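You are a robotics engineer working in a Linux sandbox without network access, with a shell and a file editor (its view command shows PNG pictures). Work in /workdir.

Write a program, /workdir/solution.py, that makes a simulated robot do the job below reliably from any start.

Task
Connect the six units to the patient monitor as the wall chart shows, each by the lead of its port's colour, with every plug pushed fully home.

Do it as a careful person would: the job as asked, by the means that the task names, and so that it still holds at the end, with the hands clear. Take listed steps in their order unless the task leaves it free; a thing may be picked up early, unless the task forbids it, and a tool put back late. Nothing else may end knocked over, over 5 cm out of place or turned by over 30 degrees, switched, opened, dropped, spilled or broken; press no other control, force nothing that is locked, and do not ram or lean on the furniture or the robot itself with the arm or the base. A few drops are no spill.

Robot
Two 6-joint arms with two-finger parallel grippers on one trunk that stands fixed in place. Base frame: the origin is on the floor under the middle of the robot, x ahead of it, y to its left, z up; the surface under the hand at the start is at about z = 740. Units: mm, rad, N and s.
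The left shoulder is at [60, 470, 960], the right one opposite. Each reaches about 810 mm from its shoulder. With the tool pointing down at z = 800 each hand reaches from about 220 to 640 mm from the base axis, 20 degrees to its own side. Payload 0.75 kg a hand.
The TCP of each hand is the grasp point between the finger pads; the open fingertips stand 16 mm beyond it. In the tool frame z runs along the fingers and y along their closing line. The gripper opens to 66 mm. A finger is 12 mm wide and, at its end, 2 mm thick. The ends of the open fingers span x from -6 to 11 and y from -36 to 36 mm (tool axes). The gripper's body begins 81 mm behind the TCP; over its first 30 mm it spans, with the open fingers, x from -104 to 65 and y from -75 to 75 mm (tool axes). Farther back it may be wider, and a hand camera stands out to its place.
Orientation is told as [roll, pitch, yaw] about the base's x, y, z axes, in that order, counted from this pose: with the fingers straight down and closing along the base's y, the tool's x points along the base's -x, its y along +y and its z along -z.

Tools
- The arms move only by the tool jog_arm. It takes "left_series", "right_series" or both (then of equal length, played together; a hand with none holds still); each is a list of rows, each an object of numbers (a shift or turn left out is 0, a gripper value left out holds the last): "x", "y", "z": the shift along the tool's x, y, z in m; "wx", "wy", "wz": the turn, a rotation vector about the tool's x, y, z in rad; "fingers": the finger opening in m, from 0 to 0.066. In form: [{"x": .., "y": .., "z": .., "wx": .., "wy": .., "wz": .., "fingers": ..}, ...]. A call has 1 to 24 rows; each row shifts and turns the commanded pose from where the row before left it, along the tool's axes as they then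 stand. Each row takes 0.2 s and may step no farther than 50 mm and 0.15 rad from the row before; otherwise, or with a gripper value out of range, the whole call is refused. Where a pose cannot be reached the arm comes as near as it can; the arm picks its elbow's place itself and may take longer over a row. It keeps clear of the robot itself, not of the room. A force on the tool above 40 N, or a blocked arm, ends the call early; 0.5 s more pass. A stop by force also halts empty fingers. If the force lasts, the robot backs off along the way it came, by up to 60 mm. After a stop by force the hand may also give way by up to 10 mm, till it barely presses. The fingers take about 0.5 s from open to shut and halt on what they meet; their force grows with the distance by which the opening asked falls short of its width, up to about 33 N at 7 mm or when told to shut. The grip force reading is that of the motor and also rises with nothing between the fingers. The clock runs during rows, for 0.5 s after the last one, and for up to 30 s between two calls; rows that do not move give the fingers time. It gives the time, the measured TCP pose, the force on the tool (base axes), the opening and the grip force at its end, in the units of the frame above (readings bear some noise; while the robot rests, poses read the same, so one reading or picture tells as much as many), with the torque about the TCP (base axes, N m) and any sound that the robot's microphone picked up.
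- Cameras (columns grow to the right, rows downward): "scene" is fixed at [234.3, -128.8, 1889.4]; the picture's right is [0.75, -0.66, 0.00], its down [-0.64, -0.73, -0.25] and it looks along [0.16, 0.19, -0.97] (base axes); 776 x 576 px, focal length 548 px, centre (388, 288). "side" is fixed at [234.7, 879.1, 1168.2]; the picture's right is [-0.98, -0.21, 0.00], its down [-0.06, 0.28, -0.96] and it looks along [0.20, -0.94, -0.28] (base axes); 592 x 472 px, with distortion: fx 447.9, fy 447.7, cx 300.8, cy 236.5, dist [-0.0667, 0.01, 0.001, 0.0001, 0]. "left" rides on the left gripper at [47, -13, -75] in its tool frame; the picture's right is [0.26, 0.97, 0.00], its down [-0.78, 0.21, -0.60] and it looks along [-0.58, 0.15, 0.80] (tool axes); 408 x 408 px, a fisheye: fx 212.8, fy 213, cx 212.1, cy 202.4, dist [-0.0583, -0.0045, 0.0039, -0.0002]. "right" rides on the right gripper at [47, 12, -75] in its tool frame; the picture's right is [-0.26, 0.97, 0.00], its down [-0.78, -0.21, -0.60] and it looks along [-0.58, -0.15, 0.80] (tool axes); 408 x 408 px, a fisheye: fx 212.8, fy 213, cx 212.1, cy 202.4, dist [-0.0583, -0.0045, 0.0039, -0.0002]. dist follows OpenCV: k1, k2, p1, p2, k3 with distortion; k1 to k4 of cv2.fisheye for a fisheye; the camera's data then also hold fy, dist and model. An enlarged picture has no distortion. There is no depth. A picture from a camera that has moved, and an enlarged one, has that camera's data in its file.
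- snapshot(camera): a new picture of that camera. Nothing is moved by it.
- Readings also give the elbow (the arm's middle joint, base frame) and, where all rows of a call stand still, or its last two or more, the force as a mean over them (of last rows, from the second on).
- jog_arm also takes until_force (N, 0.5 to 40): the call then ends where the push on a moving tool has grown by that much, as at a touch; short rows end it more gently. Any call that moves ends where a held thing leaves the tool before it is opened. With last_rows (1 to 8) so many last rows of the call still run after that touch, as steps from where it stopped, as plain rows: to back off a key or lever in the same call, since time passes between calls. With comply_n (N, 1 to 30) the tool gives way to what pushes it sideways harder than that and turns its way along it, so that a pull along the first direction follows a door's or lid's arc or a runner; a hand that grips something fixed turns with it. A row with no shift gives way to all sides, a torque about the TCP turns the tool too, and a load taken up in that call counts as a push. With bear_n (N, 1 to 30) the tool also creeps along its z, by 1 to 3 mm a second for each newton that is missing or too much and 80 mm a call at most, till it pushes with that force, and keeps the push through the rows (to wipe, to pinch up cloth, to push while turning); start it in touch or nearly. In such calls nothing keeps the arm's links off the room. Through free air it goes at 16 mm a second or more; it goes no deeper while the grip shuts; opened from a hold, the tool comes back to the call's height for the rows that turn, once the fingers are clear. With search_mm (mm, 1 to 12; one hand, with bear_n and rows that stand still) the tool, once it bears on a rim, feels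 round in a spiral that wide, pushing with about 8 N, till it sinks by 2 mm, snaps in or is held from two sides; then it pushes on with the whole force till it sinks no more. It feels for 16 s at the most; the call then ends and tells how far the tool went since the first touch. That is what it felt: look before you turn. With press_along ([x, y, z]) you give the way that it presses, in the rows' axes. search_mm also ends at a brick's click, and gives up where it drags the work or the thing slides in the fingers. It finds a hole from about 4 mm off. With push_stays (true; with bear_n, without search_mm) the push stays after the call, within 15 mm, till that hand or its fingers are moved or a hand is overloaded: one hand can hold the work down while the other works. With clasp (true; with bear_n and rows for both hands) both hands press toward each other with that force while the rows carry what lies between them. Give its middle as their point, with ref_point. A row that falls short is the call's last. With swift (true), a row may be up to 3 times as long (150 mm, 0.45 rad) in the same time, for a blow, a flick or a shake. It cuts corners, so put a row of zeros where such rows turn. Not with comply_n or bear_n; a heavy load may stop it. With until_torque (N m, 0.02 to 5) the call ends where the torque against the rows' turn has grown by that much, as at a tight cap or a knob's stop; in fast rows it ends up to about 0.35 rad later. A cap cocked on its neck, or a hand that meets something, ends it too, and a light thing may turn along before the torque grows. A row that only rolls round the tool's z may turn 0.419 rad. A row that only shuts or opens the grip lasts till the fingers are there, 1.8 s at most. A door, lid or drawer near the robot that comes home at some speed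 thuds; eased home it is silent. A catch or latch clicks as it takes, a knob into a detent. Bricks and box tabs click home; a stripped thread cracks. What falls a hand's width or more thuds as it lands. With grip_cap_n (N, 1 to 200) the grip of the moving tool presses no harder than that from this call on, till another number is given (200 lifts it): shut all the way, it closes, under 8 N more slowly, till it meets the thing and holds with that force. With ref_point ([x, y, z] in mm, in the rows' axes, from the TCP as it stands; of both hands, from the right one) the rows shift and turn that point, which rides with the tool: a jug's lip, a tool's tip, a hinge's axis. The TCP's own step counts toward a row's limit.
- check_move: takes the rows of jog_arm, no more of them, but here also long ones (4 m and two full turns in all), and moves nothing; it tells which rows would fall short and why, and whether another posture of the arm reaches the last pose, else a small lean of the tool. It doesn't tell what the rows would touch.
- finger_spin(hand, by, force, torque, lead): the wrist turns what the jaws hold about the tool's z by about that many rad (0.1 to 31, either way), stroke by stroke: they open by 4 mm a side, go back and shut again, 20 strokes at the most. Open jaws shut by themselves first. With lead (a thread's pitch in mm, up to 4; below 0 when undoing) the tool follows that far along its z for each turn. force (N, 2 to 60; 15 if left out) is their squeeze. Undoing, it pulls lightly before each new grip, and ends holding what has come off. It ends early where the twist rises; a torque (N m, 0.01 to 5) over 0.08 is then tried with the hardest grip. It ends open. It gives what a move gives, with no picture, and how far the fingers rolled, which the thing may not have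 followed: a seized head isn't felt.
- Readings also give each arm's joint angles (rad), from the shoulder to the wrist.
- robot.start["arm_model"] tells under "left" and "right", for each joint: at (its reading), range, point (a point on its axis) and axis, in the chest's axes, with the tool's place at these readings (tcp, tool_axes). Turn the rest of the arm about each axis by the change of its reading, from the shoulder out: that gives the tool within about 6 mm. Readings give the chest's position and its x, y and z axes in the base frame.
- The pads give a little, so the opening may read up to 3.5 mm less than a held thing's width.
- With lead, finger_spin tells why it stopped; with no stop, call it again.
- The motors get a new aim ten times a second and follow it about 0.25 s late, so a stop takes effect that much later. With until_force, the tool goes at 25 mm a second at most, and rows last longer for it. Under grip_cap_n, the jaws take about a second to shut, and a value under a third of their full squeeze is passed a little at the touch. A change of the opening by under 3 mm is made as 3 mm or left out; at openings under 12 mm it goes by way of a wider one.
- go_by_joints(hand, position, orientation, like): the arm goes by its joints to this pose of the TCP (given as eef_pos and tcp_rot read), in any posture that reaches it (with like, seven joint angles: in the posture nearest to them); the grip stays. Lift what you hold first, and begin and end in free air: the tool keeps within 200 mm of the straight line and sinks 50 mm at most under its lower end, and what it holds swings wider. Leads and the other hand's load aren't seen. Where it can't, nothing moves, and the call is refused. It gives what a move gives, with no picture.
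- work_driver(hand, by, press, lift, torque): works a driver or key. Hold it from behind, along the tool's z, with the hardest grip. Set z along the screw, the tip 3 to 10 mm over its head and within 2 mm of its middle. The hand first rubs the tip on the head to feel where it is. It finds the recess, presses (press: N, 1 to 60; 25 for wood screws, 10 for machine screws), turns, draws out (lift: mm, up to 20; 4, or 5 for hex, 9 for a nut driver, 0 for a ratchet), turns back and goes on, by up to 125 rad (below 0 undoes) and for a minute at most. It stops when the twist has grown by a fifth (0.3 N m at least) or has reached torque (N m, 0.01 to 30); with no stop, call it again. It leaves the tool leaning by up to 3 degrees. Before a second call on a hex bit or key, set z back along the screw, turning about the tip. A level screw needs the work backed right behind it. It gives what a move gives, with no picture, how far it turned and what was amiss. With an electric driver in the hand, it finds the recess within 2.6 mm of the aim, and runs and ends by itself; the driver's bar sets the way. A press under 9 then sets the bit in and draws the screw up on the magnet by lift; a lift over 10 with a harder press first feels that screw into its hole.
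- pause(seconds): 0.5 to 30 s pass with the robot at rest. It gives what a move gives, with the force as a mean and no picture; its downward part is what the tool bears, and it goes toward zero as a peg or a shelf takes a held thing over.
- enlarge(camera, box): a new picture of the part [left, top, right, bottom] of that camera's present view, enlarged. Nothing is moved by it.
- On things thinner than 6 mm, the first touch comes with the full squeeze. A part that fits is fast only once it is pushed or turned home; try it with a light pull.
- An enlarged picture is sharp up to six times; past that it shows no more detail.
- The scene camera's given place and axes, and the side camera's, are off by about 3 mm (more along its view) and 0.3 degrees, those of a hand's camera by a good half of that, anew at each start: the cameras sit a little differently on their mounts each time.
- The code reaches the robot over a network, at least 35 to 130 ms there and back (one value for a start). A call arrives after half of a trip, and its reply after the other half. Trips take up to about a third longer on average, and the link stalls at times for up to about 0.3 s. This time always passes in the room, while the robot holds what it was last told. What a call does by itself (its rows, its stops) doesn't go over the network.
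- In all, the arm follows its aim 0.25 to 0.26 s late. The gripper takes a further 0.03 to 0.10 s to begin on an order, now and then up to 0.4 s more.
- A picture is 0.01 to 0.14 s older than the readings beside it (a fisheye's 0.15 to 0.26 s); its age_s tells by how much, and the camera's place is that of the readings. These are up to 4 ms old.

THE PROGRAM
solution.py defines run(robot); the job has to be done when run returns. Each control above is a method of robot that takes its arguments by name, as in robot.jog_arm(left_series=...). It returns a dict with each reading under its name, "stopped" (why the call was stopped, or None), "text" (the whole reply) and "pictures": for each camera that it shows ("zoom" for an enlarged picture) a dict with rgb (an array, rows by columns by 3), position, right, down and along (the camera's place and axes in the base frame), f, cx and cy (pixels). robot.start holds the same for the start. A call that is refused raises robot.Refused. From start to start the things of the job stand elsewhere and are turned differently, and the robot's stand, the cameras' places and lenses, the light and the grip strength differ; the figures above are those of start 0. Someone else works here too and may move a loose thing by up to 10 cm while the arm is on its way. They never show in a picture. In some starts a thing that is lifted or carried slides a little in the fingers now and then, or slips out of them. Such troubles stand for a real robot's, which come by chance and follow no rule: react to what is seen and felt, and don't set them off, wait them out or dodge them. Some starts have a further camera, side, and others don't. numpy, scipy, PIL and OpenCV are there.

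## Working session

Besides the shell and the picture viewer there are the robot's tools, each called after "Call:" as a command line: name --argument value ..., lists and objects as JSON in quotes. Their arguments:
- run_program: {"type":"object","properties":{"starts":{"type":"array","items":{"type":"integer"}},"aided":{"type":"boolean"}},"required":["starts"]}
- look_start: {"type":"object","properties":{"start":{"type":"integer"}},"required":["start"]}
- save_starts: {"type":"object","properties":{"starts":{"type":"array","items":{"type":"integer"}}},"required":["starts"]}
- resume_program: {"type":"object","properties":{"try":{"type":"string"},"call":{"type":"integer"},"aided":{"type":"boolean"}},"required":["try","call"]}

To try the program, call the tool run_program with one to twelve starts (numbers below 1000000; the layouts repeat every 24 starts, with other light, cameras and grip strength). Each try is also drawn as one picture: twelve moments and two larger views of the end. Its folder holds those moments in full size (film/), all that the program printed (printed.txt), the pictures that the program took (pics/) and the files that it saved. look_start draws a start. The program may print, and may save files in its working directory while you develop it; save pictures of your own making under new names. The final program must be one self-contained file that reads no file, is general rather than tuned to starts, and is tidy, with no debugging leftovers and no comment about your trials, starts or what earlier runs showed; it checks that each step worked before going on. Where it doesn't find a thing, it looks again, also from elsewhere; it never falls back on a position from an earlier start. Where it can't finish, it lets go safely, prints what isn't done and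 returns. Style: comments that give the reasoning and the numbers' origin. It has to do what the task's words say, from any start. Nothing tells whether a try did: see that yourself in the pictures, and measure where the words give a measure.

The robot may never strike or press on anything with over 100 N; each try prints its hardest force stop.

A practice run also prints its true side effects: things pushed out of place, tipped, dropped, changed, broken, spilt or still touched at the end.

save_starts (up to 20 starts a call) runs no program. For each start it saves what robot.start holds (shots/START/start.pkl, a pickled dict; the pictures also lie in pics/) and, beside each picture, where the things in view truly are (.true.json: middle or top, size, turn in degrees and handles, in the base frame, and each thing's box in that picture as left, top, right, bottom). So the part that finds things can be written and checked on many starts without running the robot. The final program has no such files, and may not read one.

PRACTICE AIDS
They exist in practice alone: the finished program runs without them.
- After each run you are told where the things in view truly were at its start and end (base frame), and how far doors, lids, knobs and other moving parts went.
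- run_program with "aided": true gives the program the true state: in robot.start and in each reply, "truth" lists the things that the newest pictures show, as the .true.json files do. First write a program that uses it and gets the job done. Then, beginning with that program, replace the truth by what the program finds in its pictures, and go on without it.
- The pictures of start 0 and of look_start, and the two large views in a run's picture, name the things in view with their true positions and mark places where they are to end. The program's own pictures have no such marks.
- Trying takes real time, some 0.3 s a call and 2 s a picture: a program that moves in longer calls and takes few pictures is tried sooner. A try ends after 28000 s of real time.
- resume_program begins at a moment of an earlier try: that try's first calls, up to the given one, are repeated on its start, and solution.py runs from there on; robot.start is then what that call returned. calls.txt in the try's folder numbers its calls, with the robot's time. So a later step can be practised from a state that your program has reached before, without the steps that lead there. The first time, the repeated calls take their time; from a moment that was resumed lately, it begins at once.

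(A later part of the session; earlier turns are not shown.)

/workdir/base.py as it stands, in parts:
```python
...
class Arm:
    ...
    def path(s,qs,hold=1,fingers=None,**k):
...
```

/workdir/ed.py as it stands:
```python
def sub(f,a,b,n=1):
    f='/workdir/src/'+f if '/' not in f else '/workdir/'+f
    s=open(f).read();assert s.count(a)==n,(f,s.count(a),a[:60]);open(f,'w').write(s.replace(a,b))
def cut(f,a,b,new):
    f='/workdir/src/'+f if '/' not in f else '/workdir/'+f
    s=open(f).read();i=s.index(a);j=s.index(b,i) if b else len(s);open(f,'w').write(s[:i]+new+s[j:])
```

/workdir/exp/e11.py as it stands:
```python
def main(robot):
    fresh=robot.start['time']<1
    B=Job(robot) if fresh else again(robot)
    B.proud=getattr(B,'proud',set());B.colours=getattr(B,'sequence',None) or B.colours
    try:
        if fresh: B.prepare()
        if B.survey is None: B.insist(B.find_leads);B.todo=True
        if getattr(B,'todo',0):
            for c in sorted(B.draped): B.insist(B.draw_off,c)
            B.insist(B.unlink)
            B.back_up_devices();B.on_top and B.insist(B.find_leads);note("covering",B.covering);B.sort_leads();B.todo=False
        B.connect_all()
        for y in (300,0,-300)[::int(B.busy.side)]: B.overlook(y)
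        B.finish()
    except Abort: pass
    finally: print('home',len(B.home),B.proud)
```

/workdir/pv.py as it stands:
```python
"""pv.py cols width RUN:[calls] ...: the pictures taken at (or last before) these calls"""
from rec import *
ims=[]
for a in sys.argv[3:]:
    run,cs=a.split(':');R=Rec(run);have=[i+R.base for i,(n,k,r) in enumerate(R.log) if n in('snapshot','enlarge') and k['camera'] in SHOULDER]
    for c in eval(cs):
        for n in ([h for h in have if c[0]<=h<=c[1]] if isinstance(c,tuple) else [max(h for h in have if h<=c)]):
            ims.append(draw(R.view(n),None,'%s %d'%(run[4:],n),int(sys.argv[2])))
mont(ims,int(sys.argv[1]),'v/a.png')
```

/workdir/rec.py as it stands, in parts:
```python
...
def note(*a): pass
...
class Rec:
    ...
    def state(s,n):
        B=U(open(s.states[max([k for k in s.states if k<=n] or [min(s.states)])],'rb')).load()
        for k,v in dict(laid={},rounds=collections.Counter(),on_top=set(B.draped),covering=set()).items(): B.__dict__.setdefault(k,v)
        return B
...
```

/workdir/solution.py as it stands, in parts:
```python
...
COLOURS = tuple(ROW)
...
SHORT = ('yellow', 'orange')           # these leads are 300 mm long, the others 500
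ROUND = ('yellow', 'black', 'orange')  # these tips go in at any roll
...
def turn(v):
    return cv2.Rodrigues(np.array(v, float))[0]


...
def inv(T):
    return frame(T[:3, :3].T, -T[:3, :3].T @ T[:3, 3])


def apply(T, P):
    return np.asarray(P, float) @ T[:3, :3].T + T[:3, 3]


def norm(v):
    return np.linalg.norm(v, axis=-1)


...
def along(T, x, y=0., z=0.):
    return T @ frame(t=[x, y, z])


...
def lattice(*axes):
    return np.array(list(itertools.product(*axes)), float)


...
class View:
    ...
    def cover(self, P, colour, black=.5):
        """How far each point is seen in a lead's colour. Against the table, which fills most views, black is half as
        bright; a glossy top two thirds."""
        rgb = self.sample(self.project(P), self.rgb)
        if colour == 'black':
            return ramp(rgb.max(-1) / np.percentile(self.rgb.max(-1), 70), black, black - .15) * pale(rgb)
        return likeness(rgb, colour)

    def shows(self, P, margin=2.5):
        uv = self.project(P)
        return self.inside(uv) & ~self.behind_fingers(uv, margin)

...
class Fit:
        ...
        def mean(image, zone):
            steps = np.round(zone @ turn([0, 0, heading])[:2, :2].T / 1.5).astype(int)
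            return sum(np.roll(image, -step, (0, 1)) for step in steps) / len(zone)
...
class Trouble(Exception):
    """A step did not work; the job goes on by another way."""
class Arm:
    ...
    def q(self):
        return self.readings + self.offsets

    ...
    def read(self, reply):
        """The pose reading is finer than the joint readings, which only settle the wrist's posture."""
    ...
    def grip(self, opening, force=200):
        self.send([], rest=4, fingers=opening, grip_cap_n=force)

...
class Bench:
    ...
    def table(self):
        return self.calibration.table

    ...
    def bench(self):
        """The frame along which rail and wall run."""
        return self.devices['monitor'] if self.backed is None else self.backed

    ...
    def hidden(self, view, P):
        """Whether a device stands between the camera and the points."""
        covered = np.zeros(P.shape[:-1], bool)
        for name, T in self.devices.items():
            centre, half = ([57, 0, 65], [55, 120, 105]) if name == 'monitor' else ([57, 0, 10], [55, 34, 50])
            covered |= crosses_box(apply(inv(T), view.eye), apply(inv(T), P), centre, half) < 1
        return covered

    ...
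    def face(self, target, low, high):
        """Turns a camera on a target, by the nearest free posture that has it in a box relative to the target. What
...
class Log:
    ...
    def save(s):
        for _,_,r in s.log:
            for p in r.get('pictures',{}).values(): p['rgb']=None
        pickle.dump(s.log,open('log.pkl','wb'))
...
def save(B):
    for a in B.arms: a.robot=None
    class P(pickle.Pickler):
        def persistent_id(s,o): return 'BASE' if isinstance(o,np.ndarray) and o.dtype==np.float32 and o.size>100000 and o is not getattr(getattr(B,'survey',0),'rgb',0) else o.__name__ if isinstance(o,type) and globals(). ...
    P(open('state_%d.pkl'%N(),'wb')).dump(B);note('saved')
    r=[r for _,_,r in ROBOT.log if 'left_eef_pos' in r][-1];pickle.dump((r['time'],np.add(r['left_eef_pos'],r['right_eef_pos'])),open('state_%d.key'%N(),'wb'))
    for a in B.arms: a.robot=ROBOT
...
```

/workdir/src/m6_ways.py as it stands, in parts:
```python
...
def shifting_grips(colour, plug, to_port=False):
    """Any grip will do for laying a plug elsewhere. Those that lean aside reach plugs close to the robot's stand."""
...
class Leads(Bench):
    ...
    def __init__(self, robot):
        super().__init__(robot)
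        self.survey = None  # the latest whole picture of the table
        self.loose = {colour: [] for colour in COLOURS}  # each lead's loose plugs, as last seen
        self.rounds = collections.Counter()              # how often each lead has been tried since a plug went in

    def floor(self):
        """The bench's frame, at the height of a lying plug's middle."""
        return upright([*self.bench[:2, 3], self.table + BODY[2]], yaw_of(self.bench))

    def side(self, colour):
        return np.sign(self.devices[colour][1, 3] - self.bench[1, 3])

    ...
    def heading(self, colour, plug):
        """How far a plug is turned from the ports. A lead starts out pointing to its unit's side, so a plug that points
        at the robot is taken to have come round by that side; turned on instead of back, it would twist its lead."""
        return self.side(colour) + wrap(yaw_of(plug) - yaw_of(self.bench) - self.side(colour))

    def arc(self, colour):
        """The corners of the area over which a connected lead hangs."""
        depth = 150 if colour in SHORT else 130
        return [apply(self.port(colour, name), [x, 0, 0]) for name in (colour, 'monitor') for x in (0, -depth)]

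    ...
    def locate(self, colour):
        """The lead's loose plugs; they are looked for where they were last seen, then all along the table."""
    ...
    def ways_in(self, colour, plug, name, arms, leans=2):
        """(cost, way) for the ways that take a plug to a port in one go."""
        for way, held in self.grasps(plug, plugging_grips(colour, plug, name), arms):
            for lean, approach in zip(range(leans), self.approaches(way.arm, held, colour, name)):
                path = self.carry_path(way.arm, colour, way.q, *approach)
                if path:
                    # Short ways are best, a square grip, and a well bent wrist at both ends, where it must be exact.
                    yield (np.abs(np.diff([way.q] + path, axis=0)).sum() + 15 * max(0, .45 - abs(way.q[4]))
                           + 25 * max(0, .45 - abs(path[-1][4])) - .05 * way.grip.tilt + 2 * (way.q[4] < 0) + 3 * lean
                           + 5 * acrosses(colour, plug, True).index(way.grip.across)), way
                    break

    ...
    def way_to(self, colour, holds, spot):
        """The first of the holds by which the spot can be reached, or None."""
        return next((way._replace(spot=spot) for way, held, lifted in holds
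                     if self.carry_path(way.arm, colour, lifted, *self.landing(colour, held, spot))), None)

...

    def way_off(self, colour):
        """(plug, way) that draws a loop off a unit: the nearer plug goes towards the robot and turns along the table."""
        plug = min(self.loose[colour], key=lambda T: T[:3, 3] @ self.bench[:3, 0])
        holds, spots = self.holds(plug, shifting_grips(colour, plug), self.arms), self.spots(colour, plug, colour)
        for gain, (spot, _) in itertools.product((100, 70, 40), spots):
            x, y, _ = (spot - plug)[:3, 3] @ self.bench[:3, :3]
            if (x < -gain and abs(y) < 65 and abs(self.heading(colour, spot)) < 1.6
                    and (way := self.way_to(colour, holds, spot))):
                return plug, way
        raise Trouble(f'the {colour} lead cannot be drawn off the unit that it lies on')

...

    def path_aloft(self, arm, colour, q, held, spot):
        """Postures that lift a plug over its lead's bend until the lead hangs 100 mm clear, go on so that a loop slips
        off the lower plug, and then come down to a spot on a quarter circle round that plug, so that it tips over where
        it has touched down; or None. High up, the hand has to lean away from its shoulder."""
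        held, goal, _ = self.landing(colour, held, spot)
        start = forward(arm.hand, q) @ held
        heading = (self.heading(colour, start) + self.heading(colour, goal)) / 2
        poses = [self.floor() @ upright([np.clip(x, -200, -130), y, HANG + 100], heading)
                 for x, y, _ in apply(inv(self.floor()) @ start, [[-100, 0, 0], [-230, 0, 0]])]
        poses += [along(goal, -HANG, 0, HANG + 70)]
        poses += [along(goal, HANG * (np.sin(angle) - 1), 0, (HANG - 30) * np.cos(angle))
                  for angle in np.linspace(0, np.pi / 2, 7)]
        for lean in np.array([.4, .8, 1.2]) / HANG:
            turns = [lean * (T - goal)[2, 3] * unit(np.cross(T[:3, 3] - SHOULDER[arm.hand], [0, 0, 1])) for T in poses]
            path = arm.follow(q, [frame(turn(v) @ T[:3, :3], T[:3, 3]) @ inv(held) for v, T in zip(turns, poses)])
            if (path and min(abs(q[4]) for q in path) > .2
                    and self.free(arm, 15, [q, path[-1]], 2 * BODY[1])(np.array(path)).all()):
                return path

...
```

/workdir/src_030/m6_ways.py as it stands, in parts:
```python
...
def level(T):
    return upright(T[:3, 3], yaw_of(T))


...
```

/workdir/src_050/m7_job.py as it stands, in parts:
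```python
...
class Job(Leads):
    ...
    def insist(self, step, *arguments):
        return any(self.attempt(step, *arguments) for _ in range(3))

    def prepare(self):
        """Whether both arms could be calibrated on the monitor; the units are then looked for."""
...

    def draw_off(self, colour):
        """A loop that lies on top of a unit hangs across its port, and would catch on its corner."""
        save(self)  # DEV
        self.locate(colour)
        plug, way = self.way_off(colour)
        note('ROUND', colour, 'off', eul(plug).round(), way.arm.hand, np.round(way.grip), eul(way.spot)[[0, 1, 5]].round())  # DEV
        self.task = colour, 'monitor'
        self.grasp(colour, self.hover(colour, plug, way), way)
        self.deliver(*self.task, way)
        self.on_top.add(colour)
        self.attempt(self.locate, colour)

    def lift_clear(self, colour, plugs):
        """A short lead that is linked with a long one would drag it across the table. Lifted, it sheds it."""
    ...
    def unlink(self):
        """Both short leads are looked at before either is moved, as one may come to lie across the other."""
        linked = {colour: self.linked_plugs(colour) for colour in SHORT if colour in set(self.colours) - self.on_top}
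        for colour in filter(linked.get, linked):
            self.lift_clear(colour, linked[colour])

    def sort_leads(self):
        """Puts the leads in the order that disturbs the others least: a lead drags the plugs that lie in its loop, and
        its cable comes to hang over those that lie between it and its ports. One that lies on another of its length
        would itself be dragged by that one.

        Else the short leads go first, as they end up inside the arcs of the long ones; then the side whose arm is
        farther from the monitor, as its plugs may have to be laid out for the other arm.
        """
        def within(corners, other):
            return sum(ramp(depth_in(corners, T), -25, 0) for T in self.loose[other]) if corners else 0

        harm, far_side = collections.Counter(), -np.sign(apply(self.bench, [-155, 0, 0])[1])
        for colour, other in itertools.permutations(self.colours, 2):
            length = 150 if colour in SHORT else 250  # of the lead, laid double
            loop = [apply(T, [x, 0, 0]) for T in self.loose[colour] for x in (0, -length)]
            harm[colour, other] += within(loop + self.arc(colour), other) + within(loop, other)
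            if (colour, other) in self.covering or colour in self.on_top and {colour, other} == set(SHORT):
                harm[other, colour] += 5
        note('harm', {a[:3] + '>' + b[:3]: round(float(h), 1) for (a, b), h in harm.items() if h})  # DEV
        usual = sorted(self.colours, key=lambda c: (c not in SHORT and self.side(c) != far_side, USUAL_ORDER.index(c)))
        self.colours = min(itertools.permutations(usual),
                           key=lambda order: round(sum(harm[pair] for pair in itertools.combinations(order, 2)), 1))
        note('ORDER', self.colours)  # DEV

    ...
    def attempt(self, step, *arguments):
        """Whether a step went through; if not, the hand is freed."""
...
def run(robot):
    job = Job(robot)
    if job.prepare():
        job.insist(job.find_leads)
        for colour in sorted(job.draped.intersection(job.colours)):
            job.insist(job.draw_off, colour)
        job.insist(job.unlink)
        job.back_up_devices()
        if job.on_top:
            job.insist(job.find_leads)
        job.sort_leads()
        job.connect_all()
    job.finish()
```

View /workdir/v/a.png

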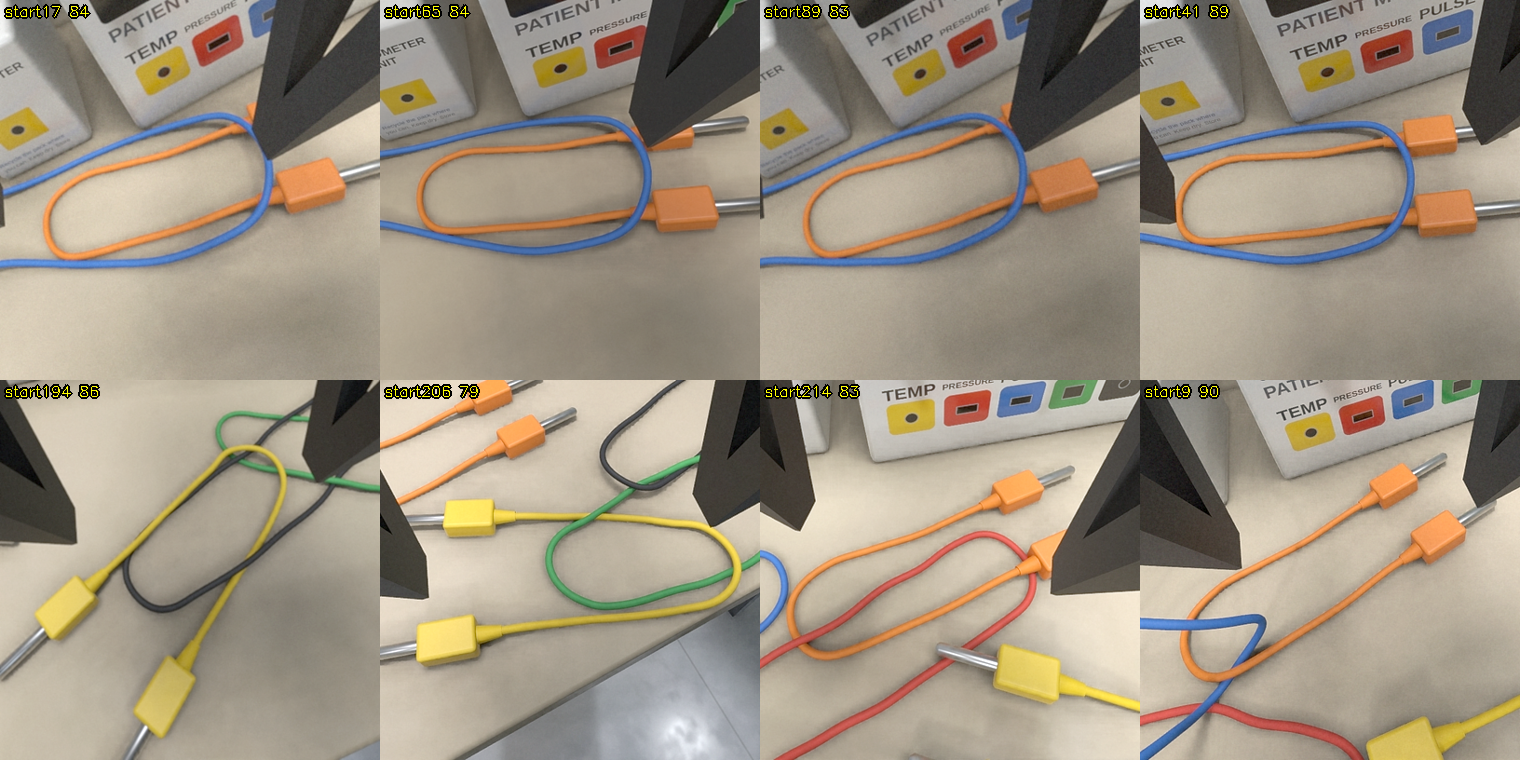

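```bash
cd /workdir && cat > e_.py <<'EOF'
from ed import *
cut('m6_ways.py','    def way_off(self, colour):','    def path_aloft(','''    def way_off(self, colour, bearing, far):
        """(plug, way) that draws a loop off what it lies on: the nearer plug goes about so far in a direction, which
        is counted from that of the ports, and ends turned along the table."""
        plug = min(self.loose[colour], key=lambda T: T[:3, 3] @ self.bench[:3, 0])
        holds, spots = self.holds(plug, shifting_grips(colour, plug), self.arms), self.spots(colour, plug, colour)
        for gain, (spot, _) in itertools.product((far, far - 30, far - 60), spots):
            ahead, aside, _ = (spot - plug)[:3, 3] @ self.bench[:3, :3] @ turn([0, 0, bearing])
            if (ahead > gain and abs(aside) < 65 and abs(self.heading(colour, spot)) < 1.6
                    and (way := self.way_to(colour, holds, spot))):
                return plug, way
        raise Trouble(f'the {colour} lead cannot be drawn off what it lies on')

    def close_view(self, middle, back):
        """A sharp view of 200 mm of the table, from so far back; the fingers stand over what lies beyond."""
        return self.face(middle + [80, 0, 0], [-back - 105, -40, 200], [-back - 55, 40, 260]).view(middle, 100)

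    def tangles(self, colour):
        """How long leads lie with a short one, told by the pieces in which that is seen; a plug makes 1500 points.
        A loop that is linked with it crosses over one strand only, and one that lies on it over both.
        Gives its plugs if it is linked, that of the longer, upper piece first; and the leads that lie on it."""
        plugs = self.locate(colour)
        middle = np.mean([apply(level(T), [-60, 0, -3]) for T in plugs], 0)
        view = self.close_view(middle, 80)
        P = middle + lattice(*2 * [np.linspace(-110, 110, 320)], [0]).reshape(320, 320, 3)
        seen = view.shows(P)
        lead = seen & (view.cover(P, colour) > .4)
        tips = np.any([norm((P - along(level(T), 35)[:3, 3])[..., :2]) < 50 for T in plugs], 0)
        count, pieces = cv2.connectedComponents(np.uint8(lead | ~seen & ~tips))  # the cable may go on out of sight
        sizes = np.bincount(pieces[lead], minlength=count)
        own = [sizes[pieces[norm((P - T[:3, 3])[..., :2]) < 6]].max(initial=0) for T in plugs]
        linked = (sizes > 700).sum() == (sizes > 180).sum() == 2 and len(set(own)) == len(own)
        breaks = sum(cv2.dilate(np.uint8(lead & (pieces == i)), np.ones((17, 17))) for i in np.flatnonzero(sizes > 700)) > 1
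        uppers = [other for other in COLOURS if other not in SHORT
                  and cv2.connectedComponents(cv2.dilate(np.uint8(breaks & (view.cover(P, other, .4) > .6)), np.ones((9, 9))))[0] == 3]
        note('pieces', colour, sorted(sizes.tolist())[::-1][:4], linked, uppers)  # DEV
        return [plugs[i] for i in np.argsort(own)[::-1]] * int(linked), uppers * int(not linked)

    def humps(self, colour):
        """The keyed leads that stand up from the table before a short lead's ports: two views place them apart."""
        y = np.mean(apply(inv(self.floor()), np.array(self.arc(colour)))[:, 1])
        P = apply(self.floor(), lattice(np.r_[-170:-29], y + np.r_[-75:76], [-4]).reshape(141, -1, 3))
        views = [self.close_view(P.mean((0, 1)), back) for back in (20, 180)]
        seen = cv2.erode(np.uint8(np.all([view.shows(P) & ~self.hidden(view, P) for view in views], 0)), np.ones((15, 15)))
        covers = {other: [np.float32(view.cover(P, other)) for view in views] for other in COLOURS if other not in ROUND}
        apart = {other: (seen * (a > .5) * (cv2.dilate(b, np.ones((15, 15))) < .2)).sum() for other, (a, b) in covers.items()}
        note('humps', colour, {c: int(n) for c, n in apart.items()})  # DEV
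        return {other for other, area in apart.items() if area > 100}

''')
sub('m6_ways.py',"""        self.rounds = collections.Counter()              # how often each lead has been tried since a plug went in
""","""        self.rounds = collections.Counter()              # how often each lead has been tried since a plug went in
        self.humped = set()                              # the leads whose cables stand up from the table
""")
sub('m6_ways.py',"""                    yield (np.abs(np.diff([way.q] + path, axis=0)).sum() + 15 * max(0, .45 - abs(way.q[4]))
                           + 25 * max(0, .45 - abs(path[-1][4])) - .05 * way.grip.tilt + 2 * (way.q[4] < 0) + 3 * lean
""","""                    # A hand that leans far back pushes straighter, but its camera may get under a hump in the cable.
                    yield (np.abs(np.diff([way.q] + path, axis=0)).sum() + 15 * max(0, .45 - abs(way.q[4]))
                           + 25 * max(0, .45 - abs(path[-1][4])) + 2 * (way.q[4] < 0) + 3 * lean
                           + (.5 if colour in self.humped else -.05) * way.grip.tilt
""")
cut('m7_job.py','    def draw_off(self, colour):',"        note('ROUND', colour, 'off'",'''    def draw_off(self, colour, bearing=np.pi, far=100):
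        """A loop that lies on top of a unit hangs across its port, and would catch on its corner. One that lies on a
        short lead would ride along on it."""
        save(self)  # DEV
        self.locate(colour)
        plug, way = self.way_off(colour, bearing, far)
''')
cut('m7_job.py',"        linked = {colour: self.linked_plugs","    def sort_leads",'''        tangles = {colour: self.tangles(colour) for colour in SHORT if colour in set(self.colours) - self.on_top}
        for colour, (plugs, uppers) in tangles.items():
            for upper in uppers:
                self.draw_off(upper, 1.8 * self.side(upper), 170)
            if plugs:
                self.lift_clear(colour, plugs)

    def find_humps(self):
        for colour in sorted(set(SHORT) & set(self.colours), key=lambda colour: -self.busy.side * self.side(colour)):
            self.humped |= self.humps(colour)

''')
sub('m7_job.py',"""        would itself be dragged by that one.
""","""        would itself be dragged by that one. A hump would be toppled by a short lead, and roll its plugs over.
""")
sub('m7_job.py',"""                harm[other, colour] += 5
""","""                harm[other, colour] += 5
            if colour in self.humped and other in SHORT and self.side(other) == self.side(colour):
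                harm[other, colour] += 3
""")
sub('m7_job.py',"""            job.insist(job.find_leads)
        job.sort_leads()""","""            job.insist(job.find_leads)
        job.attempt(job.find_humps)
        job.sort_leads()""")
sub('exp/e11.py','note("covering",B.covering);','note("covering",B.covering);B.attempt(B.find_humps);')
sub('./rec.py','laid={},','laid={},humped=set(),')
EOF
python3 e_.py; cat > exp/e20.py <<'EOF'
def main(robot):
    B=Job(robot);B.prepare();B.insist(B.find_leads)
    for c in SHORT: B.attempt(B.tangles,c)
    B.attempt(B.find_humps);B.sort_leads()
EOF
python3 build.py common e20; cat ed.py; python3 -c "
import ast;ast.parse(open('solution.py').read())"
```

```text
2641 lines
def sub(f,a,b,n=1):
    f='/workdir/src/'+f if '/' not in f else '/workdir/'+f
    s=open(f).read();assert s.count(a)==n,(f,s.count(a),a[:60]);open(f,'w').write(s.replace(a,b))
def cut(f,a,b,new):
    f='/workdir/src/'+f if '/' not in f else '/workdir/'+f
    s=open(f).read();i=s.index(a);j=s.index(b,i) if b else len(s);open(f,'w').write(s[:i]+new+s[j:])
```

Call:
run_program --starts '[0,1,2,3,4,5,198,7,8,9,10,17]'

```text
start 0: the program ran to its end; ended at 180 s after 90 calls; force stops 0; side effects: none; picture: runs/051_start0/film.png
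truly, at the start (base frame, mm): red lead middle [367.0, 210.0, 743.0]; red plug middle [372.0, 341.0, 747.0], turned -7.0 degrees; red plug middle [417.0, 335.0, 747.0], turned -7.0 degrees; blue lead middle [457.0, 209.0, 744.0]; blue plug middle [462.0, 339.0, 747.0], turned -21.0 degrees; blue plug middle [505.0, 323.0, 747.0], turned -21.0 degrees; yellow lead middle [385.0, 20.0, 743.0]; yellow plug middle [348.0, 116.0, 747.0], turned 8.0 degrees; yellow plug middle [394.0, 123.0, 747.0], turned 8.0 degrees; orange lead middle [486.0, 119.0, 743.0]; orange plug middle [439.0, 27.0, 747.0], turned 166.0 degrees; orange plug middle [483.0, 16.0, 747.0], turned 166.0 degrees; green lead middle [263.0, -135.0, 743.0]; green plug middle [282.0, -263.0, 747.0], turned -161.0 degrees; green plug middle [325.0, -248.0, 747.0], turned -161.0 degrees; black lead middle [415.0, -226.0, 743.0]
truly, at the end (base frame, mm): red lead middle [367.0, 210.0, 743.0]; red plug middle [372.0, 341.0, 747.0], turned -7.0 degrees; red plug middle [417.0, 335.0, 747.0], turned -7.0 degrees; blue lead middle [457.0, 209.0, 744.0]; blue plug middle [462.0, 339.0, 747.0], turned -21.0 degrees; blue plug middle [505.0, 323.0, 747.0], turned -21.0 degrees; yellow lead middle [385.0, 20.0, 743.0]; yellow plug middle [348.0, 116.0, 747.0], turned 8.0 degrees; yellow plug middle [394.0, 123.0, 747.0], turned 8.0 degrees; orange lead middle [486.0, 119.0, 743.0]; orange plug middle [439.0, 27.0, 747.0], turned 166.0 degrees; orange plug middle [483.0, 16.0, 747.0], turned 166.0 degrees; green lead middle [263.0, -135.0, 743.0]; green plug middle [282.0, -263.0, 747.0], turned -161.0 degrees; green plug middle [325.0, -248.0, 747.0], turned -161.0 degrees; black lead middle [415.0, -226.0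, 743.0]
calls 90 real 284 s, in calls 178 s

start 1: the program ran to its end; ended at 212 s after 104 calls; force stops 0; side effects: none; picture: runs/051_start1/film.png
truly, at the start (base frame, mm): red lead middle [382.0, 382.0, 743.0]; red plug middle [395.0, 494.0, 747.0], turned 21.0 degrees; red plug middle [438.0, 510.0, 747.0], turned 21.0 degrees; blue lead middle [433.0, 214.0, 743.0]; blue plug middle [384.0, 332.0, 747.0], turned 12.0 degrees; blue plug middle [429.0, 342.0, 747.0], turned 12.0 degrees; yellow lead middle [314.0, 21.0, 743.0]; yellow plug middle [304.0, 120.0, 747.0], turned 0.0 degrees; yellow plug middle [350.0, 120.0, 747.0], turned 0.0 degrees; orange lead middle [366.0, 90.0, 746.0]; orange plug middle [342.0, -10.0, 747.0], turned 180.0 degrees; orange plug middle [388.0, -10.0, 747.0], turned 179.0 degrees; green lead middle [336.0, -294.0, 743.0]; green plug middle [298.0, -416.0, 747.0], turned 168.0 degrees; green plug middle [343.0, -425.0, 747.0], turned 168.0 degrees; black lead middle [373.0, -111.0, 743.0]
truly, at the end (base frame, mm): red lead middle [382.0, 382.0, 743.0]; red plug middle [395.0, 494.0, 747.0], turned 21.0 degrees; red plug middle [438.0, 510.0, 747.0], turned 21.0 degrees; blue lead middle [433.0, 214.0, 743.0]; blue plug middle [384.0, 332.0, 747.0], turned 12.0 degrees; blue plug middle [429.0, 342.0, 747.0], turned 12.0 degrees; yellow lead middle [314.0, 21.0, 743.0]; yellow plug middle [304.0, 120.0, 747.0], turned 0.0 degrees; yellow plug middle [350.0, 120.0, 747.0], turned 0.0 degrees; orange lead middle [366.0, 90.0, 746.0]; orange plug middle [342.0, -10.0, 747.0], turned 180.0 degrees; orange plug middle [388.0, -10.0, 747.0], turned 179.0 degrees; green lead middle [336.0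, -294.0, 743.0]; green plug middle [298.0, -416.0, 747.0], turned 168.0 degrees; green plug middle [343.0, -425.0, 747.0], turned 168.0 degrees; black lead middle [373.0, -111.0, 743.0]
calls 104 real 317 s, in calls 203 s

start 2: the program ran to its end; ended at 244 s after 107 calls; force stops 0; side effects: none; picture: runs/051_start2/film.png
truly, at the start (base frame, mm): red lead middle [306.0, 110.0, 743.0]; red plug middle [221.0, 225.0, 747.0], turned 27.0 degrees; red plug middle [262.0, 246.0, 747.0], turned 27.0 degrees; blue lead middle [335.0, 248.0, 743.0]; blue plug middle [304.0, 372.0, 747.0], turned 4.0 degrees; blue plug middle [350.0, 375.0, 747.0], turned 4.0 degrees; yellow lead middle [370.0, -204.0, 746.0]; yellow plug middle [279.0, -154.0, 747.0], turned 47.0 degrees; yellow plug middle [326.0, -105.0, 747.0], turned 37.0 degrees; orange lead middle [427.0, 49.0, 743.0]; orange plug middle [383.0, -45.0, 747.0], turned 168.0 degrees; orange plug middle [428.0, -54.0, 747.0], turned 168.0 degrees; green lead middle [407.0, -306.0, 744.0]; green plug middle [343.0, -418.0, 747.0], turned 163.0 degrees; green plug middle [390.0, -437.0, 747.0], turned 165.0 degrees; black lead middle [389.0, -240.0, 745.0]
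truly, at the end (base frame, mm): red lead middle [306.0, 110.0, 743.0]; red plug middle [221.0, 225.0, 747.0], turned 27.0 degrees; red plug middle [262.0, 246.0, 747.0], turned 27.0 degrees; blue lead middle [335.0, 248.0, 743.0]; blue plug middle [304.0, 372.0, 747.0], turned 4.0 degrees; blue plug middle [350.0, 375.0, 747.0], turned 4.0 degrees; yellow lead middle [370.0, -204.0, 746.0]; yellow plug middle [279.0, -154.0, 747.0], turned 47.0 degrees; yellow plug middle [326.0, -105.0, 747.0], turned 37.0 degrees; orange lead middle [427.0, 49.0, 743.0]; orange plug middle [383.0, -45.0, 747.0], turned 168.0 degrees; orange plug middle [428.0, -54.0, 747.0], turned 168.0 degrees; green lead middle [407.0, -306.0, 744.0]; green plug middle [343.0, -418.0, 747.0], turned 163.0 degrees; green plug middle [390.0, -437.0, 747.0], turned 165.0 degrees; black lead middle [389.0, -240.0, 745.0]
calls 107 real 415 s, in calls 241 s

start 3: the program ran to its end; ended at 180 s after 91 calls; force stops 0; side effects: none; picture: runs/051_start3/film.png
truly, at the start (base frame, mm): red lead middle [441.0, 317.0, 743.0]; red plug middle [392.0, 451.0, 747.0], turned 11.0 degrees; red plug middle [437.0, 460.0, 747.0], turned 11.0 degrees; blue lead middle [474.0, 179.0, 751.0]; blue plug middle [409.0, 266.0, 747.0], turned 25.0 degrees; blue plug middle [451.0, 285.0, 747.0], turned 25.0 degrees; yellow lead middle [246.0, -64.0, 743.0]; yellow plug middle [277.0, 34.0, 747.0], turned -30.0 degrees; yellow plug middle [317.0, 11.0, 747.0], turned -30.0 degrees; orange lead middle [406.0, 131.0, 743.0]; orange plug middle [398.0, 28.0, 747.0], turned -171.0 degrees; orange plug middle [443.0, 35.0, 747.0], turned -171.0 degrees; green lead middle [254.0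, -237.0, 743.0]; green plug middle [212.0, -360.0, 747.0], turned 171.0 degrees; green plug middle [258.0, -367.0, 747.0], turned 171.0 degrees; black lead middle [409.0, -137.0, 743.0]
truly, at the end (base frame, mm): red lead middle [441.0, 317.0, 743.0]; red plug middle [392.0, 451.0, 747.0], turned 11.0 degrees; red plug middle [437.0, 460.0, 747.0], turned 11.0 degrees; blue lead middle [474.0, 179.0, 751.0]; blue plug middle [409.0, 266.0, 747.0], turned 25.0 degrees; blue plug middle [451.0, 285.0, 747.0], turned 25.0 degrees; yellow lead middle [246.0, -64.0, 743.0]; yellow plug middle [277.0, 34.0, 747.0], turned -30.0 degrees; yellow plug middle [317.0, 11.0, 747.0], turned -30.0 degrees; orange lead middle [406.0, 131.0, 743.0]; orange plug middle [398.0, 28.0, 747.0], turned -171.0 degrees; orange plug middle [443.0, 35.0, 747.0], turned -171.0 degrees; green lead middle [254.0, -237.0, 743.0]; green plug middle [212.0, -360.0, 747.0], turned 171.0 degrees; green plug middle [258.0, -367.0, 747.0], turned 171.0 degrees; black lead middle [409.0, -137.0, 743.0]
calls 91 real 274 s, in calls 173 s

start 4: the program ran to its end; ended at 188 s after 91 calls; force stops 0; side effects: none; picture: runs/051_start4/film.png
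truly, at the start (base frame, mm): red lead middle [429.0, 318.0, 743.0]; red plug middle [407.0, 459.0, 747.0], turned 0.0 degrees; red plug middle [453.0, 458.0, 747.0], turned 0.0 degrees; blue lead middle [470.0, 209.0, 744.0]; blue plug middle [429.0, 323.0, 747.0], turned 22.0 degrees; blue plug middle [472.0, 341.0, 747.0], turned 22.0 degrees; yellow lead middle [273.0, 20.0, 743.0]; yellow plug middle [271.0, 123.0, 747.0], turned -11.0 degrees; yellow plug middle [316.0, 114.0, 747.0], turned -11.0 degrees; orange lead middle [469.0, 138.0, 746.0]; orange plug middle [406.0, 63.0, 747.0], turned 143.0 degrees; orange plug middle [443.0, 36.0, 747.0], turned 143.0 degrees; green lead middle [252.0, -305.0, 743.0]; green plug middle [210.0, -418.0, 747.0], turned 154.0 degrees; green plug middle [251.0, -438.0, 747.0], turned 154.0 degrees; black lead middle [391.0, -159.0, 743.0]
truly, at the end (base frame, mm): red lead middle [429.0, 318.0, 743.0]; red plug middle [407.0, 459.0, 747.0], turned 0.0 degrees; red plug middle [453.0, 458.0, 747.0], turned 0.0 degrees; blue lead middle [470.0, 209.0, 744.0]; blue plug middle [429.0, 323.0, 747.0], turned 22.0 degrees; blue plug middle [472.0, 341.0, 747.0], turned 22.0 degrees; yellow lead middle [273.0, 20.0, 743.0]; yellow plug middle [271.0, 123.0, 747.0], turned -11.0 degrees; yellow plug middle [316.0, 114.0, 747.0], turned -11.0 degrees; orange lead middle [469.0, 138.0, 746.0]; orange plug middle [406.0, 63.0, 747.0], turned 143.0 degrees; orange plug middle [443.0, 36.0, 747.0], turned 143.0 degrees; green lead middle [252.0, -305.0, 743.0]; green plug middle [210.0, -418.0, 747.0], turned 154.0 degrees; green plug middle [251.0, -438.0, 747.0], turned 154.0 degrees; black lead middle [391.0, -159.0,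 743.0]
calls 91 real 305 s, in calls 180 s

start 5: the program ran to its end; ended at 254 s after 116 calls; force stops 0; side effects: none; picture: runs/051_start5/film.png
truly, at the start (base frame, mm): red lead middle [289.0, 230.0, 743.0]; red plug middle [362.0, 353.0, 747.0], turned -40.0 degrees; red plug middle [397.0, 323.0, 747.0], turned -40.0 degrees; blue lead middle [425.0, 260.0, 743.0]; blue plug middle [458.0, 384.0, 747.0], turned -25.0 degrees; blue plug middle [499.0, 365.0, 747.0], turned -25.0 degrees; yellow lead middle [278.0, 4.0, 743.0]; yellow plug middle [297.0, 106.0, 747.0], turned -23.0 degrees; yellow plug middle [339.0, 88.0, 747.0], turned -23.0 degrees; orange lead middle [408.0, 88.0, 743.0]; orange plug middle [388.0, -13.0, 747.0], turned -178.0 degrees; orange plug middle [434.0, -11.0, 747.0], turned -178.0 degrees; green lead middle [343.0, -333.0, 745.0]; green plug middle [284.0, -446.0, 747.0], turned 160.0 degrees; green plug middle [327.0, -462.0, 747.0], turned 160.0 degrees; black lead middle [248.0, -208.0, 743.0]
truly, at the end (base frame, mm): red lead middle [289.0, 230.0, 743.0]; red plug middle [362.0, 353.0, 747.0], turned -40.0 degrees; red plug middle [397.0, 323.0, 747.0], turned -40.0 degrees; blue lead middle [425.0, 260.0, 743.0]; blue plug middle [458.0, 384.0, 747.0], turned -25.0 degrees; blue plug middle [499.0, 365.0, 747.0], turned -25.0 degrees; yellow lead middle [278.0, 4.0, 743.0]; yellow plug middle [297.0, 106.0, 747.0], turned -23.0 degrees; yellow plug middle [339.0, 88.0, 747.0], turned -23.0 degrees; orange lead middle [408.0, 88.0, 743.0]; orange plug middle [388.0, -13.0, 747.0], turned -178.0 degrees; orange plug middle [434.0, -11.0, 747.0], turned -178.0 degrees; green lead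 middle [343.0, -333.0, 745.0]; green plug middle [284.0, -446.0, 747.0], turned 160.0 degrees; green plug middle [327.0, -462.0, 747.0], turned 160.0 degrees; black lead middle [248.0, -208.0, 743.0]
calls 116 real 353 s, in calls 233 s

start 198: the program ran to its end; ended at 190 s after 91 calls; force stops 0; side effects: none; picture: runs/051_start198/film.png
truly, at the start (base frame, mm): red lead middle [316.0, 455.0, 743.0]; red plug middle [360.0, 591.0, 747.0], turned -27.0 degrees; red plug middle [401.0, 569.0, 747.0], turned -27.0 degrees; blue lead middle [407.0, 322.0, 744.0]; blue plug middle [356.0, 439.0, 747.0], turned 14.0 degrees; blue plug middle [401.0, 449.0, 747.0], turned 14.0 degrees; yellow lead middle [310.0, -17.0, 745.0]; yellow plug middle [233.0, 62.0, 747.0], turned 33.0 degrees; yellow plug middle [310.0, 89.0, 747.0], turned 15.0 degrees; orange lead middle [407.0, 240.0, 744.0]; orange plug middle [401.0, 136.0, 747.0], turned -172.0 degrees; orange plug middle [447.0, 146.0, 747.0], turned -170.0 degrees; green lead middle [429.0, -294.0, 795.0]; green plug middle [357.0, -374.0, 747.0], turned 155.0 degrees; green plug middle [398.0, -394.0, 747.0], turned 155.0 degrees; black lead middle [306.0, -100.0, 743.0]
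truly, at the end (base frame, mm): red lead middle [316.0, 455.0, 743.0]; red plug middle [360.0, 591.0, 747.0], turned -27.0 degrees; red plug middle [401.0, 569.0, 747.0], turned -27.0 degrees; blue lead middle [407.0, 322.0, 744.0]; blue plug middle [356.0, 439.0, 747.0], turned 14.0 degrees; blue plug middle [401.0, 449.0, 747.0], turned 14.0 degrees; yellow lead middle [310.0, -17.0, 745.0]; yellow plug middle [233.0, 62.0, 747.0], turned 33.0 degrees; yellow plug middle [310.0, 89.0, 747.0], turned 15.0 degrees; orange lead middle [407.0, 240.0, 744.0]; orange plug middle [401.0, 136.0, 747.0], turned -172.0 degrees; orange plug middle [447.0, 146.0, 747.0], turned -170.0 degrees; green lead middle [429.0, -294.0, 795.0]; green plug middle [357.0, -374.0, 747.0], turned 155.0 degrees; green plug middle [398.0, -394.0, 747.0], turned 155.0 degrees; black lead middle [306.0, -100.0, 743.0]
calls 91 real 320 s, in calls 190 s

start 7: the program ran to its end; ended at 197 s after 96 calls; force stops 0; side effects: none; picture: runs/051_start7/film.png
truly, at the start (base frame, mm): red lead middle [360.0, 202.0, 743.0]; red plug middle [326.0, 326.0, 747.0], turned 17.0 degrees; red plug middle [370.0, 339.0, 747.0], turned 17.0 degrees; blue lead middle [454.0, 201.0, 744.0]; blue plug middle [450.0, 303.0, 747.0], turned -24.0 degrees; blue plug middle [492.0, 285.0, 747.0], turned -24.0 degrees; yellow lead middle [387.0, 4.0, 743.0]; yellow plug middle [352.0, 102.0, 747.0], turned 7.0 degrees; yellow plug middle [398.0, 107.0, 747.0], turned 7.0 degrees; orange lead middle [438.0, 94.0, 743.0]; orange plug middle [425.0, -8.0, 747.0], turned -174.0 degrees; orange plug middle [470.0, -4.0, 747.0], turned -174.0 degrees; green lead middle [307.0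, -177.0, 743.0]; green plug middle [350.0, -300.0, 747.0], turned -151.0 degrees; green plug middle [387.0, -279.0, 747.0], turned -153.0 degrees; black lead middle [431.0, -247.0, 743.0]
truly, at the end (base frame, mm): red lead middle [360.0, 202.0, 743.0]; red plug middle [326.0, 326.0, 747.0], turned 17.0 degrees; red plug middle [370.0, 339.0, 747.0], turned 17.0 degrees; blue lead middle [454.0, 201.0, 744.0]; blue plug middle [450.0, 303.0, 747.0], turned -24.0 degrees; blue plug middle [492.0, 285.0, 747.0], turned -24.0 degrees; yellow lead middle [387.0, 4.0, 743.0]; yellow plug middle [352.0, 102.0, 747.0], turned 7.0 degrees; yellow plug middle [398.0, 107.0, 747.0], turned 7.0 degrees; orange lead middle [438.0, 94.0, 743.0]; orange plug middle [425.0, -8.0, 747.0], turned -174.0 degrees; orange plug middle [470.0, -4.0, 747.0], turned -174.0 degrees; green lead middle [307.0, -177.0, 743.0]; green plug middle [350.0, -300.0, 747.0], turned -151.0 degrees; green plug middle [387.0, -279.0, 747.0], turned -153.0 degrees; black lead middle [431.0, -247.0, 743.0]
calls 96 real 320 s, in calls 191 s

start 8: the program ran to its end; ended at 175 s after 89 calls; force stops 0; side effects: none; picture: runs/051_start8/film.png
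truly, at the start (base frame, mm): red lead middle [319.0, 350.0, 743.0]; red plug middle [263.0, 481.0, 747.0], turned 14.0 degrees; red plug middle [308.0, 492.0, 747.0], turned 14.0 degrees; blue lead middle [436.0, 211.0, 743.0]; blue plug middle [372.0, 321.0, 747.0], turned 20.0 degrees; blue plug middle [415.0, 337.0, 747.0], turned 20.0 degrees; yellow lead middle [377.0, -96.0, 743.0]; yellow plug middle [299.0, -28.0, 747.0], turned 36.0 degrees; yellow plug middle [336.0, -1.0, 747.0], turned 36.0 degrees; orange lead middle [476.0, 124.0, 745.0]; orange plug middle [419.0, 41.0, 747.0], turned 152.0 degrees; orange plug middle [459.0, 20.0, 747.0], turned 152.0 degrees; green lead middle [327.0, -215.0, 743.0]; green plug middle [324.0, -345.0, 747.0], turned -171.0 degrees; green plug middle [370.0, -337.0, 747.0], turned -171.0 degrees; black lead middle [511.0, -160.0, 787.0]
truly, at the end (base frame, mm): red lead middle [319.0, 350.0, 743.0]; red plug middle [263.0, 481.0, 747.0], turned 14.0 degrees; red plug middle [308.0, 492.0, 747.0], turned 14.0 degrees; blue lead middle [436.0, 211.0, 743.0]; blue plug middle [372.0, 321.0, 747.0], turned 20.0 degrees; blue plug middle [415.0, 337.0, 747.0], turned 20.0 degrees; yellow lead middle [377.0, -96.0, 743.0]; yellow plug middle [299.0, -28.0, 747.0], turned 36.0 degrees; yellow plug middle [336.0, -1.0, 747.0], turned 36.0 degrees; orange lead middle [476.0, 124.0, 745.0]; orange plug middle [419.0, 41.0, 747.0], turned 152.0 degrees; orange plug middle [459.0, 20.0, 747.0], turned 152.0 degrees; green lead middle [327.0, -215.0, 743.0]; green plug middle [324.0, -345.0, 747.0], turned -171.0 degrees; green plug middle [370.0, -337.0, 747.0], turned -171.0 degrees; black lead middle [511.0, -160.0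, 787.0]
calls 89 real 281 s, in calls 167 s

start 9: the program ran to its end; ended at 208 s after 95 calls; force stops 0; side effects: none; picture: runs/051_start9/film.png
truly, at the start (base frame, mm): red lead middle [293.0, 111.0, 743.0]; red plug middle [212.0, 201.0, 747.0], turned 16.0 degrees; red plug middle [256.0, 213.0, 747.0], turned 16.0 degrees; blue lead middle [347.0, 138.0, 773.0]; blue plug middle [312.0, 239.0, 747.0], turned 0.0 degrees; blue plug middle [358.0, 239.0, 747.0], turned 0.0 degrees; yellow lead middle [320.0, -78.0, 743.0]; yellow plug middle [274.0, 14.0, 747.0], turned 14.0 degrees; yellow plug middle [319.0, 25.0, 747.0], turned 14.0 degrees; orange lead middle [398.0, 74.0, 744.0]; orange plug middle [421.0, -27.0, 747.0], turned -154.0 degrees; orange plug middle [462.0, -7.0, 747.0], turned -154.0 degrees; green lead middle [371.0, -320.0, 743.0]; green plug middle [366.0, -450.0, 747.0], turned -172.0 degrees; green plug middle [412.0, -443.0, 747.0], turned -172.0 degrees; black lead middle [463.0, -177.0, 743.0]
truly, at the end (base frame, mm): red lead middle [293.0, 111.0, 743.0]; red plug middle [212.0, 201.0, 747.0], turned 16.0 degrees; red plug middle [256.0, 213.0, 747.0], turned 16.0 degrees; blue lead middle [347.0, 138.0, 773.0]; blue plug middle [312.0, 239.0, 747.0], turned 0.0 degrees; blue plug middle [358.0, 239.0, 747.0], turned 0.0 degrees; yellow lead middle [320.0, -78.0, 743.0]; yellow plug middle [274.0, 14.0, 747.0], turned 14.0 degrees; yellow plug middle [319.0, 25.0, 747.0], turned 14.0 degrees; orange lead middle [398.0, 74.0, 744.0]; orange plug middle [421.0, -27.0, 747.0], turned -154.0 degrees; orange plug middle [462.0, -7.0, 747.0], turned -154.0 degrees; green lead middle [371.0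, -320.0, 743.0]; green plug middle [366.0, -450.0, 747.0], turned -172.0 degrees; green plug middle [412.0, -443.0, 747.0], turned -172.0 degrees; black lead middle [463.0, -177.0, 743.0]
calls 95 real 321 s, in calls 203 s

start 10: the program ran to its end; ended at 203 s after 94 calls; force stops 0; side effects: none; picture: runs/051_start10/film.png
truly, at the start (base frame, mm): red lead middle [370.0, 69.0, 744.0]; red plug middle [347.0, 187.0, 747.0], turned -17.0 degrees; red plug middle [392.0, 227.0, 747.0], turned -1.0 degrees; blue lead middle [408.0, 46.0, 744.0]; blue plug middle [430.0, 170.0, 747.0], turned -18.0 degrees; blue plug middle [472.0, 158.0, 747.0], turned -20.0 degrees; yellow lead middle [269.0, -229.0, 743.0]; yellow plug middle [287.0, -127.0, 747.0], turned -23.0 degrees; yellow plug middle [329.0, -145.0, 747.0], turned -22.0 degrees; orange lead middle [455.0, -120.0, 743.0]; orange plug middle [384.0, -195.0, 747.0], turned 150.0 degrees; orange plug middle [424.0, -218.0, 747.0], turned 150.0 degrees; green lead middle [326.0, -481.0, 745.0]; green plug middle [298.0, -596.0, 747.0], turned 178.0 degrees; green plug middle [344.0, -598.0, 747.0], turned 178.0 degrees; black lead middle [350.0, -284.0, 743.0]
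truly, at the end (base frame, mm): red lead middle [370.0, 69.0, 744.0]; red plug middle [347.0, 187.0, 747.0], turned -17.0 degrees; red plug middle [392.0, 227.0, 747.0], turned -1.0 degrees; blue lead middle [408.0, 46.0, 744.0]; blue plug middle [430.0, 170.0, 747.0], turned -18.0 degrees; blue plug middle [472.0, 158.0, 747.0], turned -20.0 degrees; yellow lead middle [269.0, -229.0, 743.0]; yellow plug middle [287.0, -127.0, 747.0], turned -23.0 degrees; yellow plug middle [329.0, -145.0, 747.0], turned -22.0 degrees; orange lead middle [455.0, -120.0, 743.0]; orange plug middle [384.0, -195.0, 747.0], turned 150.0 degrees; orange plug middle [424.0, -218.0, 747.0], turned 150.0 degrees; green lead middle [326.0, -481.0, 745.0]; green plug middle [298.0, -596.0, 747.0], turned 178.0 degrees; green plug middle [344.0, -598.0, 747.0], turned 178.0 degrees; black lead middle [350.0, -284.0, 743.0]
calls 94 real 316 s, in calls 190 s

start 17: the program ran to its end; ended at 194 s after 91 calls; force stops 0; side effects: none; picture: runs/051_start17/film.png
truly, at the start (base frame, mm): red lead middle [413.0, 241.0, 743.0]; red plug middle [456.0, 377.0, 747.0], turned -27.0 degrees; red plug middle [497.0, 356.0, 747.0], turned -27.0 degrees; blue lead middle [465.0, 26.0, 746.0]; blue plug middle [473.0, 149.0, 747.0], turned -10.0 degrees; blue plug middle [519.0, 142.0, 747.0], turned -10.0 degrees; yellow lead middle [328.0, -243.0, 743.0]; yellow plug middle [274.0, -155.0, 747.0], turned 19.0 degrees; yellow plug middle [318.0, -140.0, 747.0], turned 19.0 degrees; orange lead middle [460.0, 19.0, 743.0]; orange plug middle [413.0, -73.0, 747.0], turned 166.0 degrees; orange plug middle [457.0, -84.0, 747.0], turned 166.0 degrees; green lead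 middle [438.0, -519.0, 790.0]; green plug middle [352.0, -582.0, 747.0], turned 144.0 degrees; green plug middle [390.0, -609.0, 747.0], turned 144.0 degrees; black lead middle [392.0, -303.0, 743.0]
truly, at the end (base frame, mm): red lead middle [413.0, 241.0, 743.0]; red plug middle [456.0, 377.0, 747.0], turned -27.0 degrees; red plug middle [497.0, 356.0, 747.0], turned -27.0 degrees; blue lead middle [465.0, 26.0, 746.0]; blue plug middle [473.0, 149.0, 747.0], turned -10.0 degrees; blue plug middle [519.0, 142.0, 747.0], turned -10.0 degrees; yellow lead middle [328.0, -243.0, 743.0]; yellow plug middle [274.0, -155.0, 747.0], turned 19.0 degrees; yellow plug middle [318.0, -140.0, 747.0], turned 19.0 degrees; orange lead middle [460.0, 19.0, 743.0]; orange plug middle [413.0, -73.0, 747.0], turned 166.0 degrees; orange plug middle [457.0, -84.0, 747.0], turned 166.0 degrees; green lead middle [438.0, -519.0, 790.0]; green plug middle [352.0, -582.0, 747.0], turned 144.0 degrees; green plug middle [390.0, -609.0, 747.0], turned 144.0 degrees; black lead middle [392.0, -303.0, 743.0]
calls 91 real 333 s, in calls 192 s
```

```bash
cd /workdir; cat > pc.sh <<'EOF'
#!/bin/bash
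for d in $(ls -d runs/$1_* | sort -t t -k3 -n); do echo "== ${d#runs/}"; grep "pieces\|humps\|ORDER\|TROUBLE" $d/notes.txt | grep -v "'red': 0, 'blue': 0, 'green': 0" | cut -c1-100; done
EOF
chmod +x pc.sh; ./pc.sh 051
```

```text
== 051_start0
76 pieces yellow [5903, 0, 0, 0] False []
81 pieces orange [3234, 2050, 206, 0] False []
90 ORDER ('orange', 'yellow', 'black', 'green', 'blue', 'red')
== 051_start1
91 pieces yellow [3766, 2012, 0, 0] True []
96 pieces orange [5775, 0, 0, 0] False []
104 ORDER ('orange', 'yellow', 'black', 'green', 'blue', 'red')
== 051_start2
93 pieces yellow [3982, 1807, 0, 0] True []
98 pieces orange [5929, 76, 0, 0] False []
107 ORDER ('orange', 'yellow', 'blue', 'red', 'black', 'green')
== 051_start3
76 pieces yellow [5825, 0] False []
82 pieces orange [3174, 2342, 619, 0] False []
91 ORDER ('orange', 'yellow', 'black', 'green', 'blue', 'red')
== 051_start4
76 pieces yellow [5997, 0, 0, 0] False []
82 pieces orange [5552, 464, 39, 0] False []
86 humps yellow {'red': 0, 'blue': 1, 'green': 0}
91 ORDER ('orange', 'yellow', 'black', 'green', 'blue', 'red')
== 051_start5
102 pieces yellow [6113, 0, 0, 0] False []
107 pieces orange [5888, 0, 0, 0] False []
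116 ORDER ('orange', 'yellow', 'black', 'green', 'blue', 'red')
== 051_start7
82 pieces yellow [5950, 0, 0, 0] False []
87 pieces orange [5784, 10, 6, 4] False []
96 ORDER ('orange', 'yellow', 'green', 'black', 'blue', 'red')
== 051_start8
75 pieces yellow [5468, 0, 0, 0] False []
80 pieces orange [6009, 9, 0, 0] False []
89 ORDER ('orange', 'yellow', 'black', 'green', 'blue', 'red')
== 051_start9
82 pieces yellow [5776, 0, 0, 0] False []
87 pieces orange [3113, 2632, 0, 0] True []
95 humps yellow {'red': 1, 'blue': 372, 'green': 0}
95 ORDER ('orange', 'blue', 'yellow', 'red', 'black', 'green')
== 051_start10
78 pieces yellow [6297, 0, 0, 0] False []
86 pieces orange [5651, 919, 4, 1] False []
94 ORDER ('orange', 'yellow', 'blue', 'red', 'black', 'green')
== 051_start17
77 pieces yellow [5652, 0, 0, 0] False []
83 pieces orange [2865, 1445, 1365, 9] False ['red', 'blue']
91 humps yellow {'red': 0, 'blue': 2, 'green': 0}
91 ORDER ('orange', 'yellow', 'blue', 'red', 'black', 'green')
== 051_start198
77 pieces yellow [6109, 0, 0, 0] False []
83 pieces orange [3078, 2615, 0, 0] True []
91 ORDER ('orange', 'yellow', 'black', 'green', 'blue', 'red')
```

```bash
cd /workdir && export OMP_NUM_THREADS=1; python3 pv.py 4 380 "051_start0:[81]" "051_start1:[91]" "051_start3:[82]" "051_start4:[82]" "051_start10:[86]" "051_start17:[83]" "051_start7:[87]" "051_start2:[93]"
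```

```text
(no output)
```

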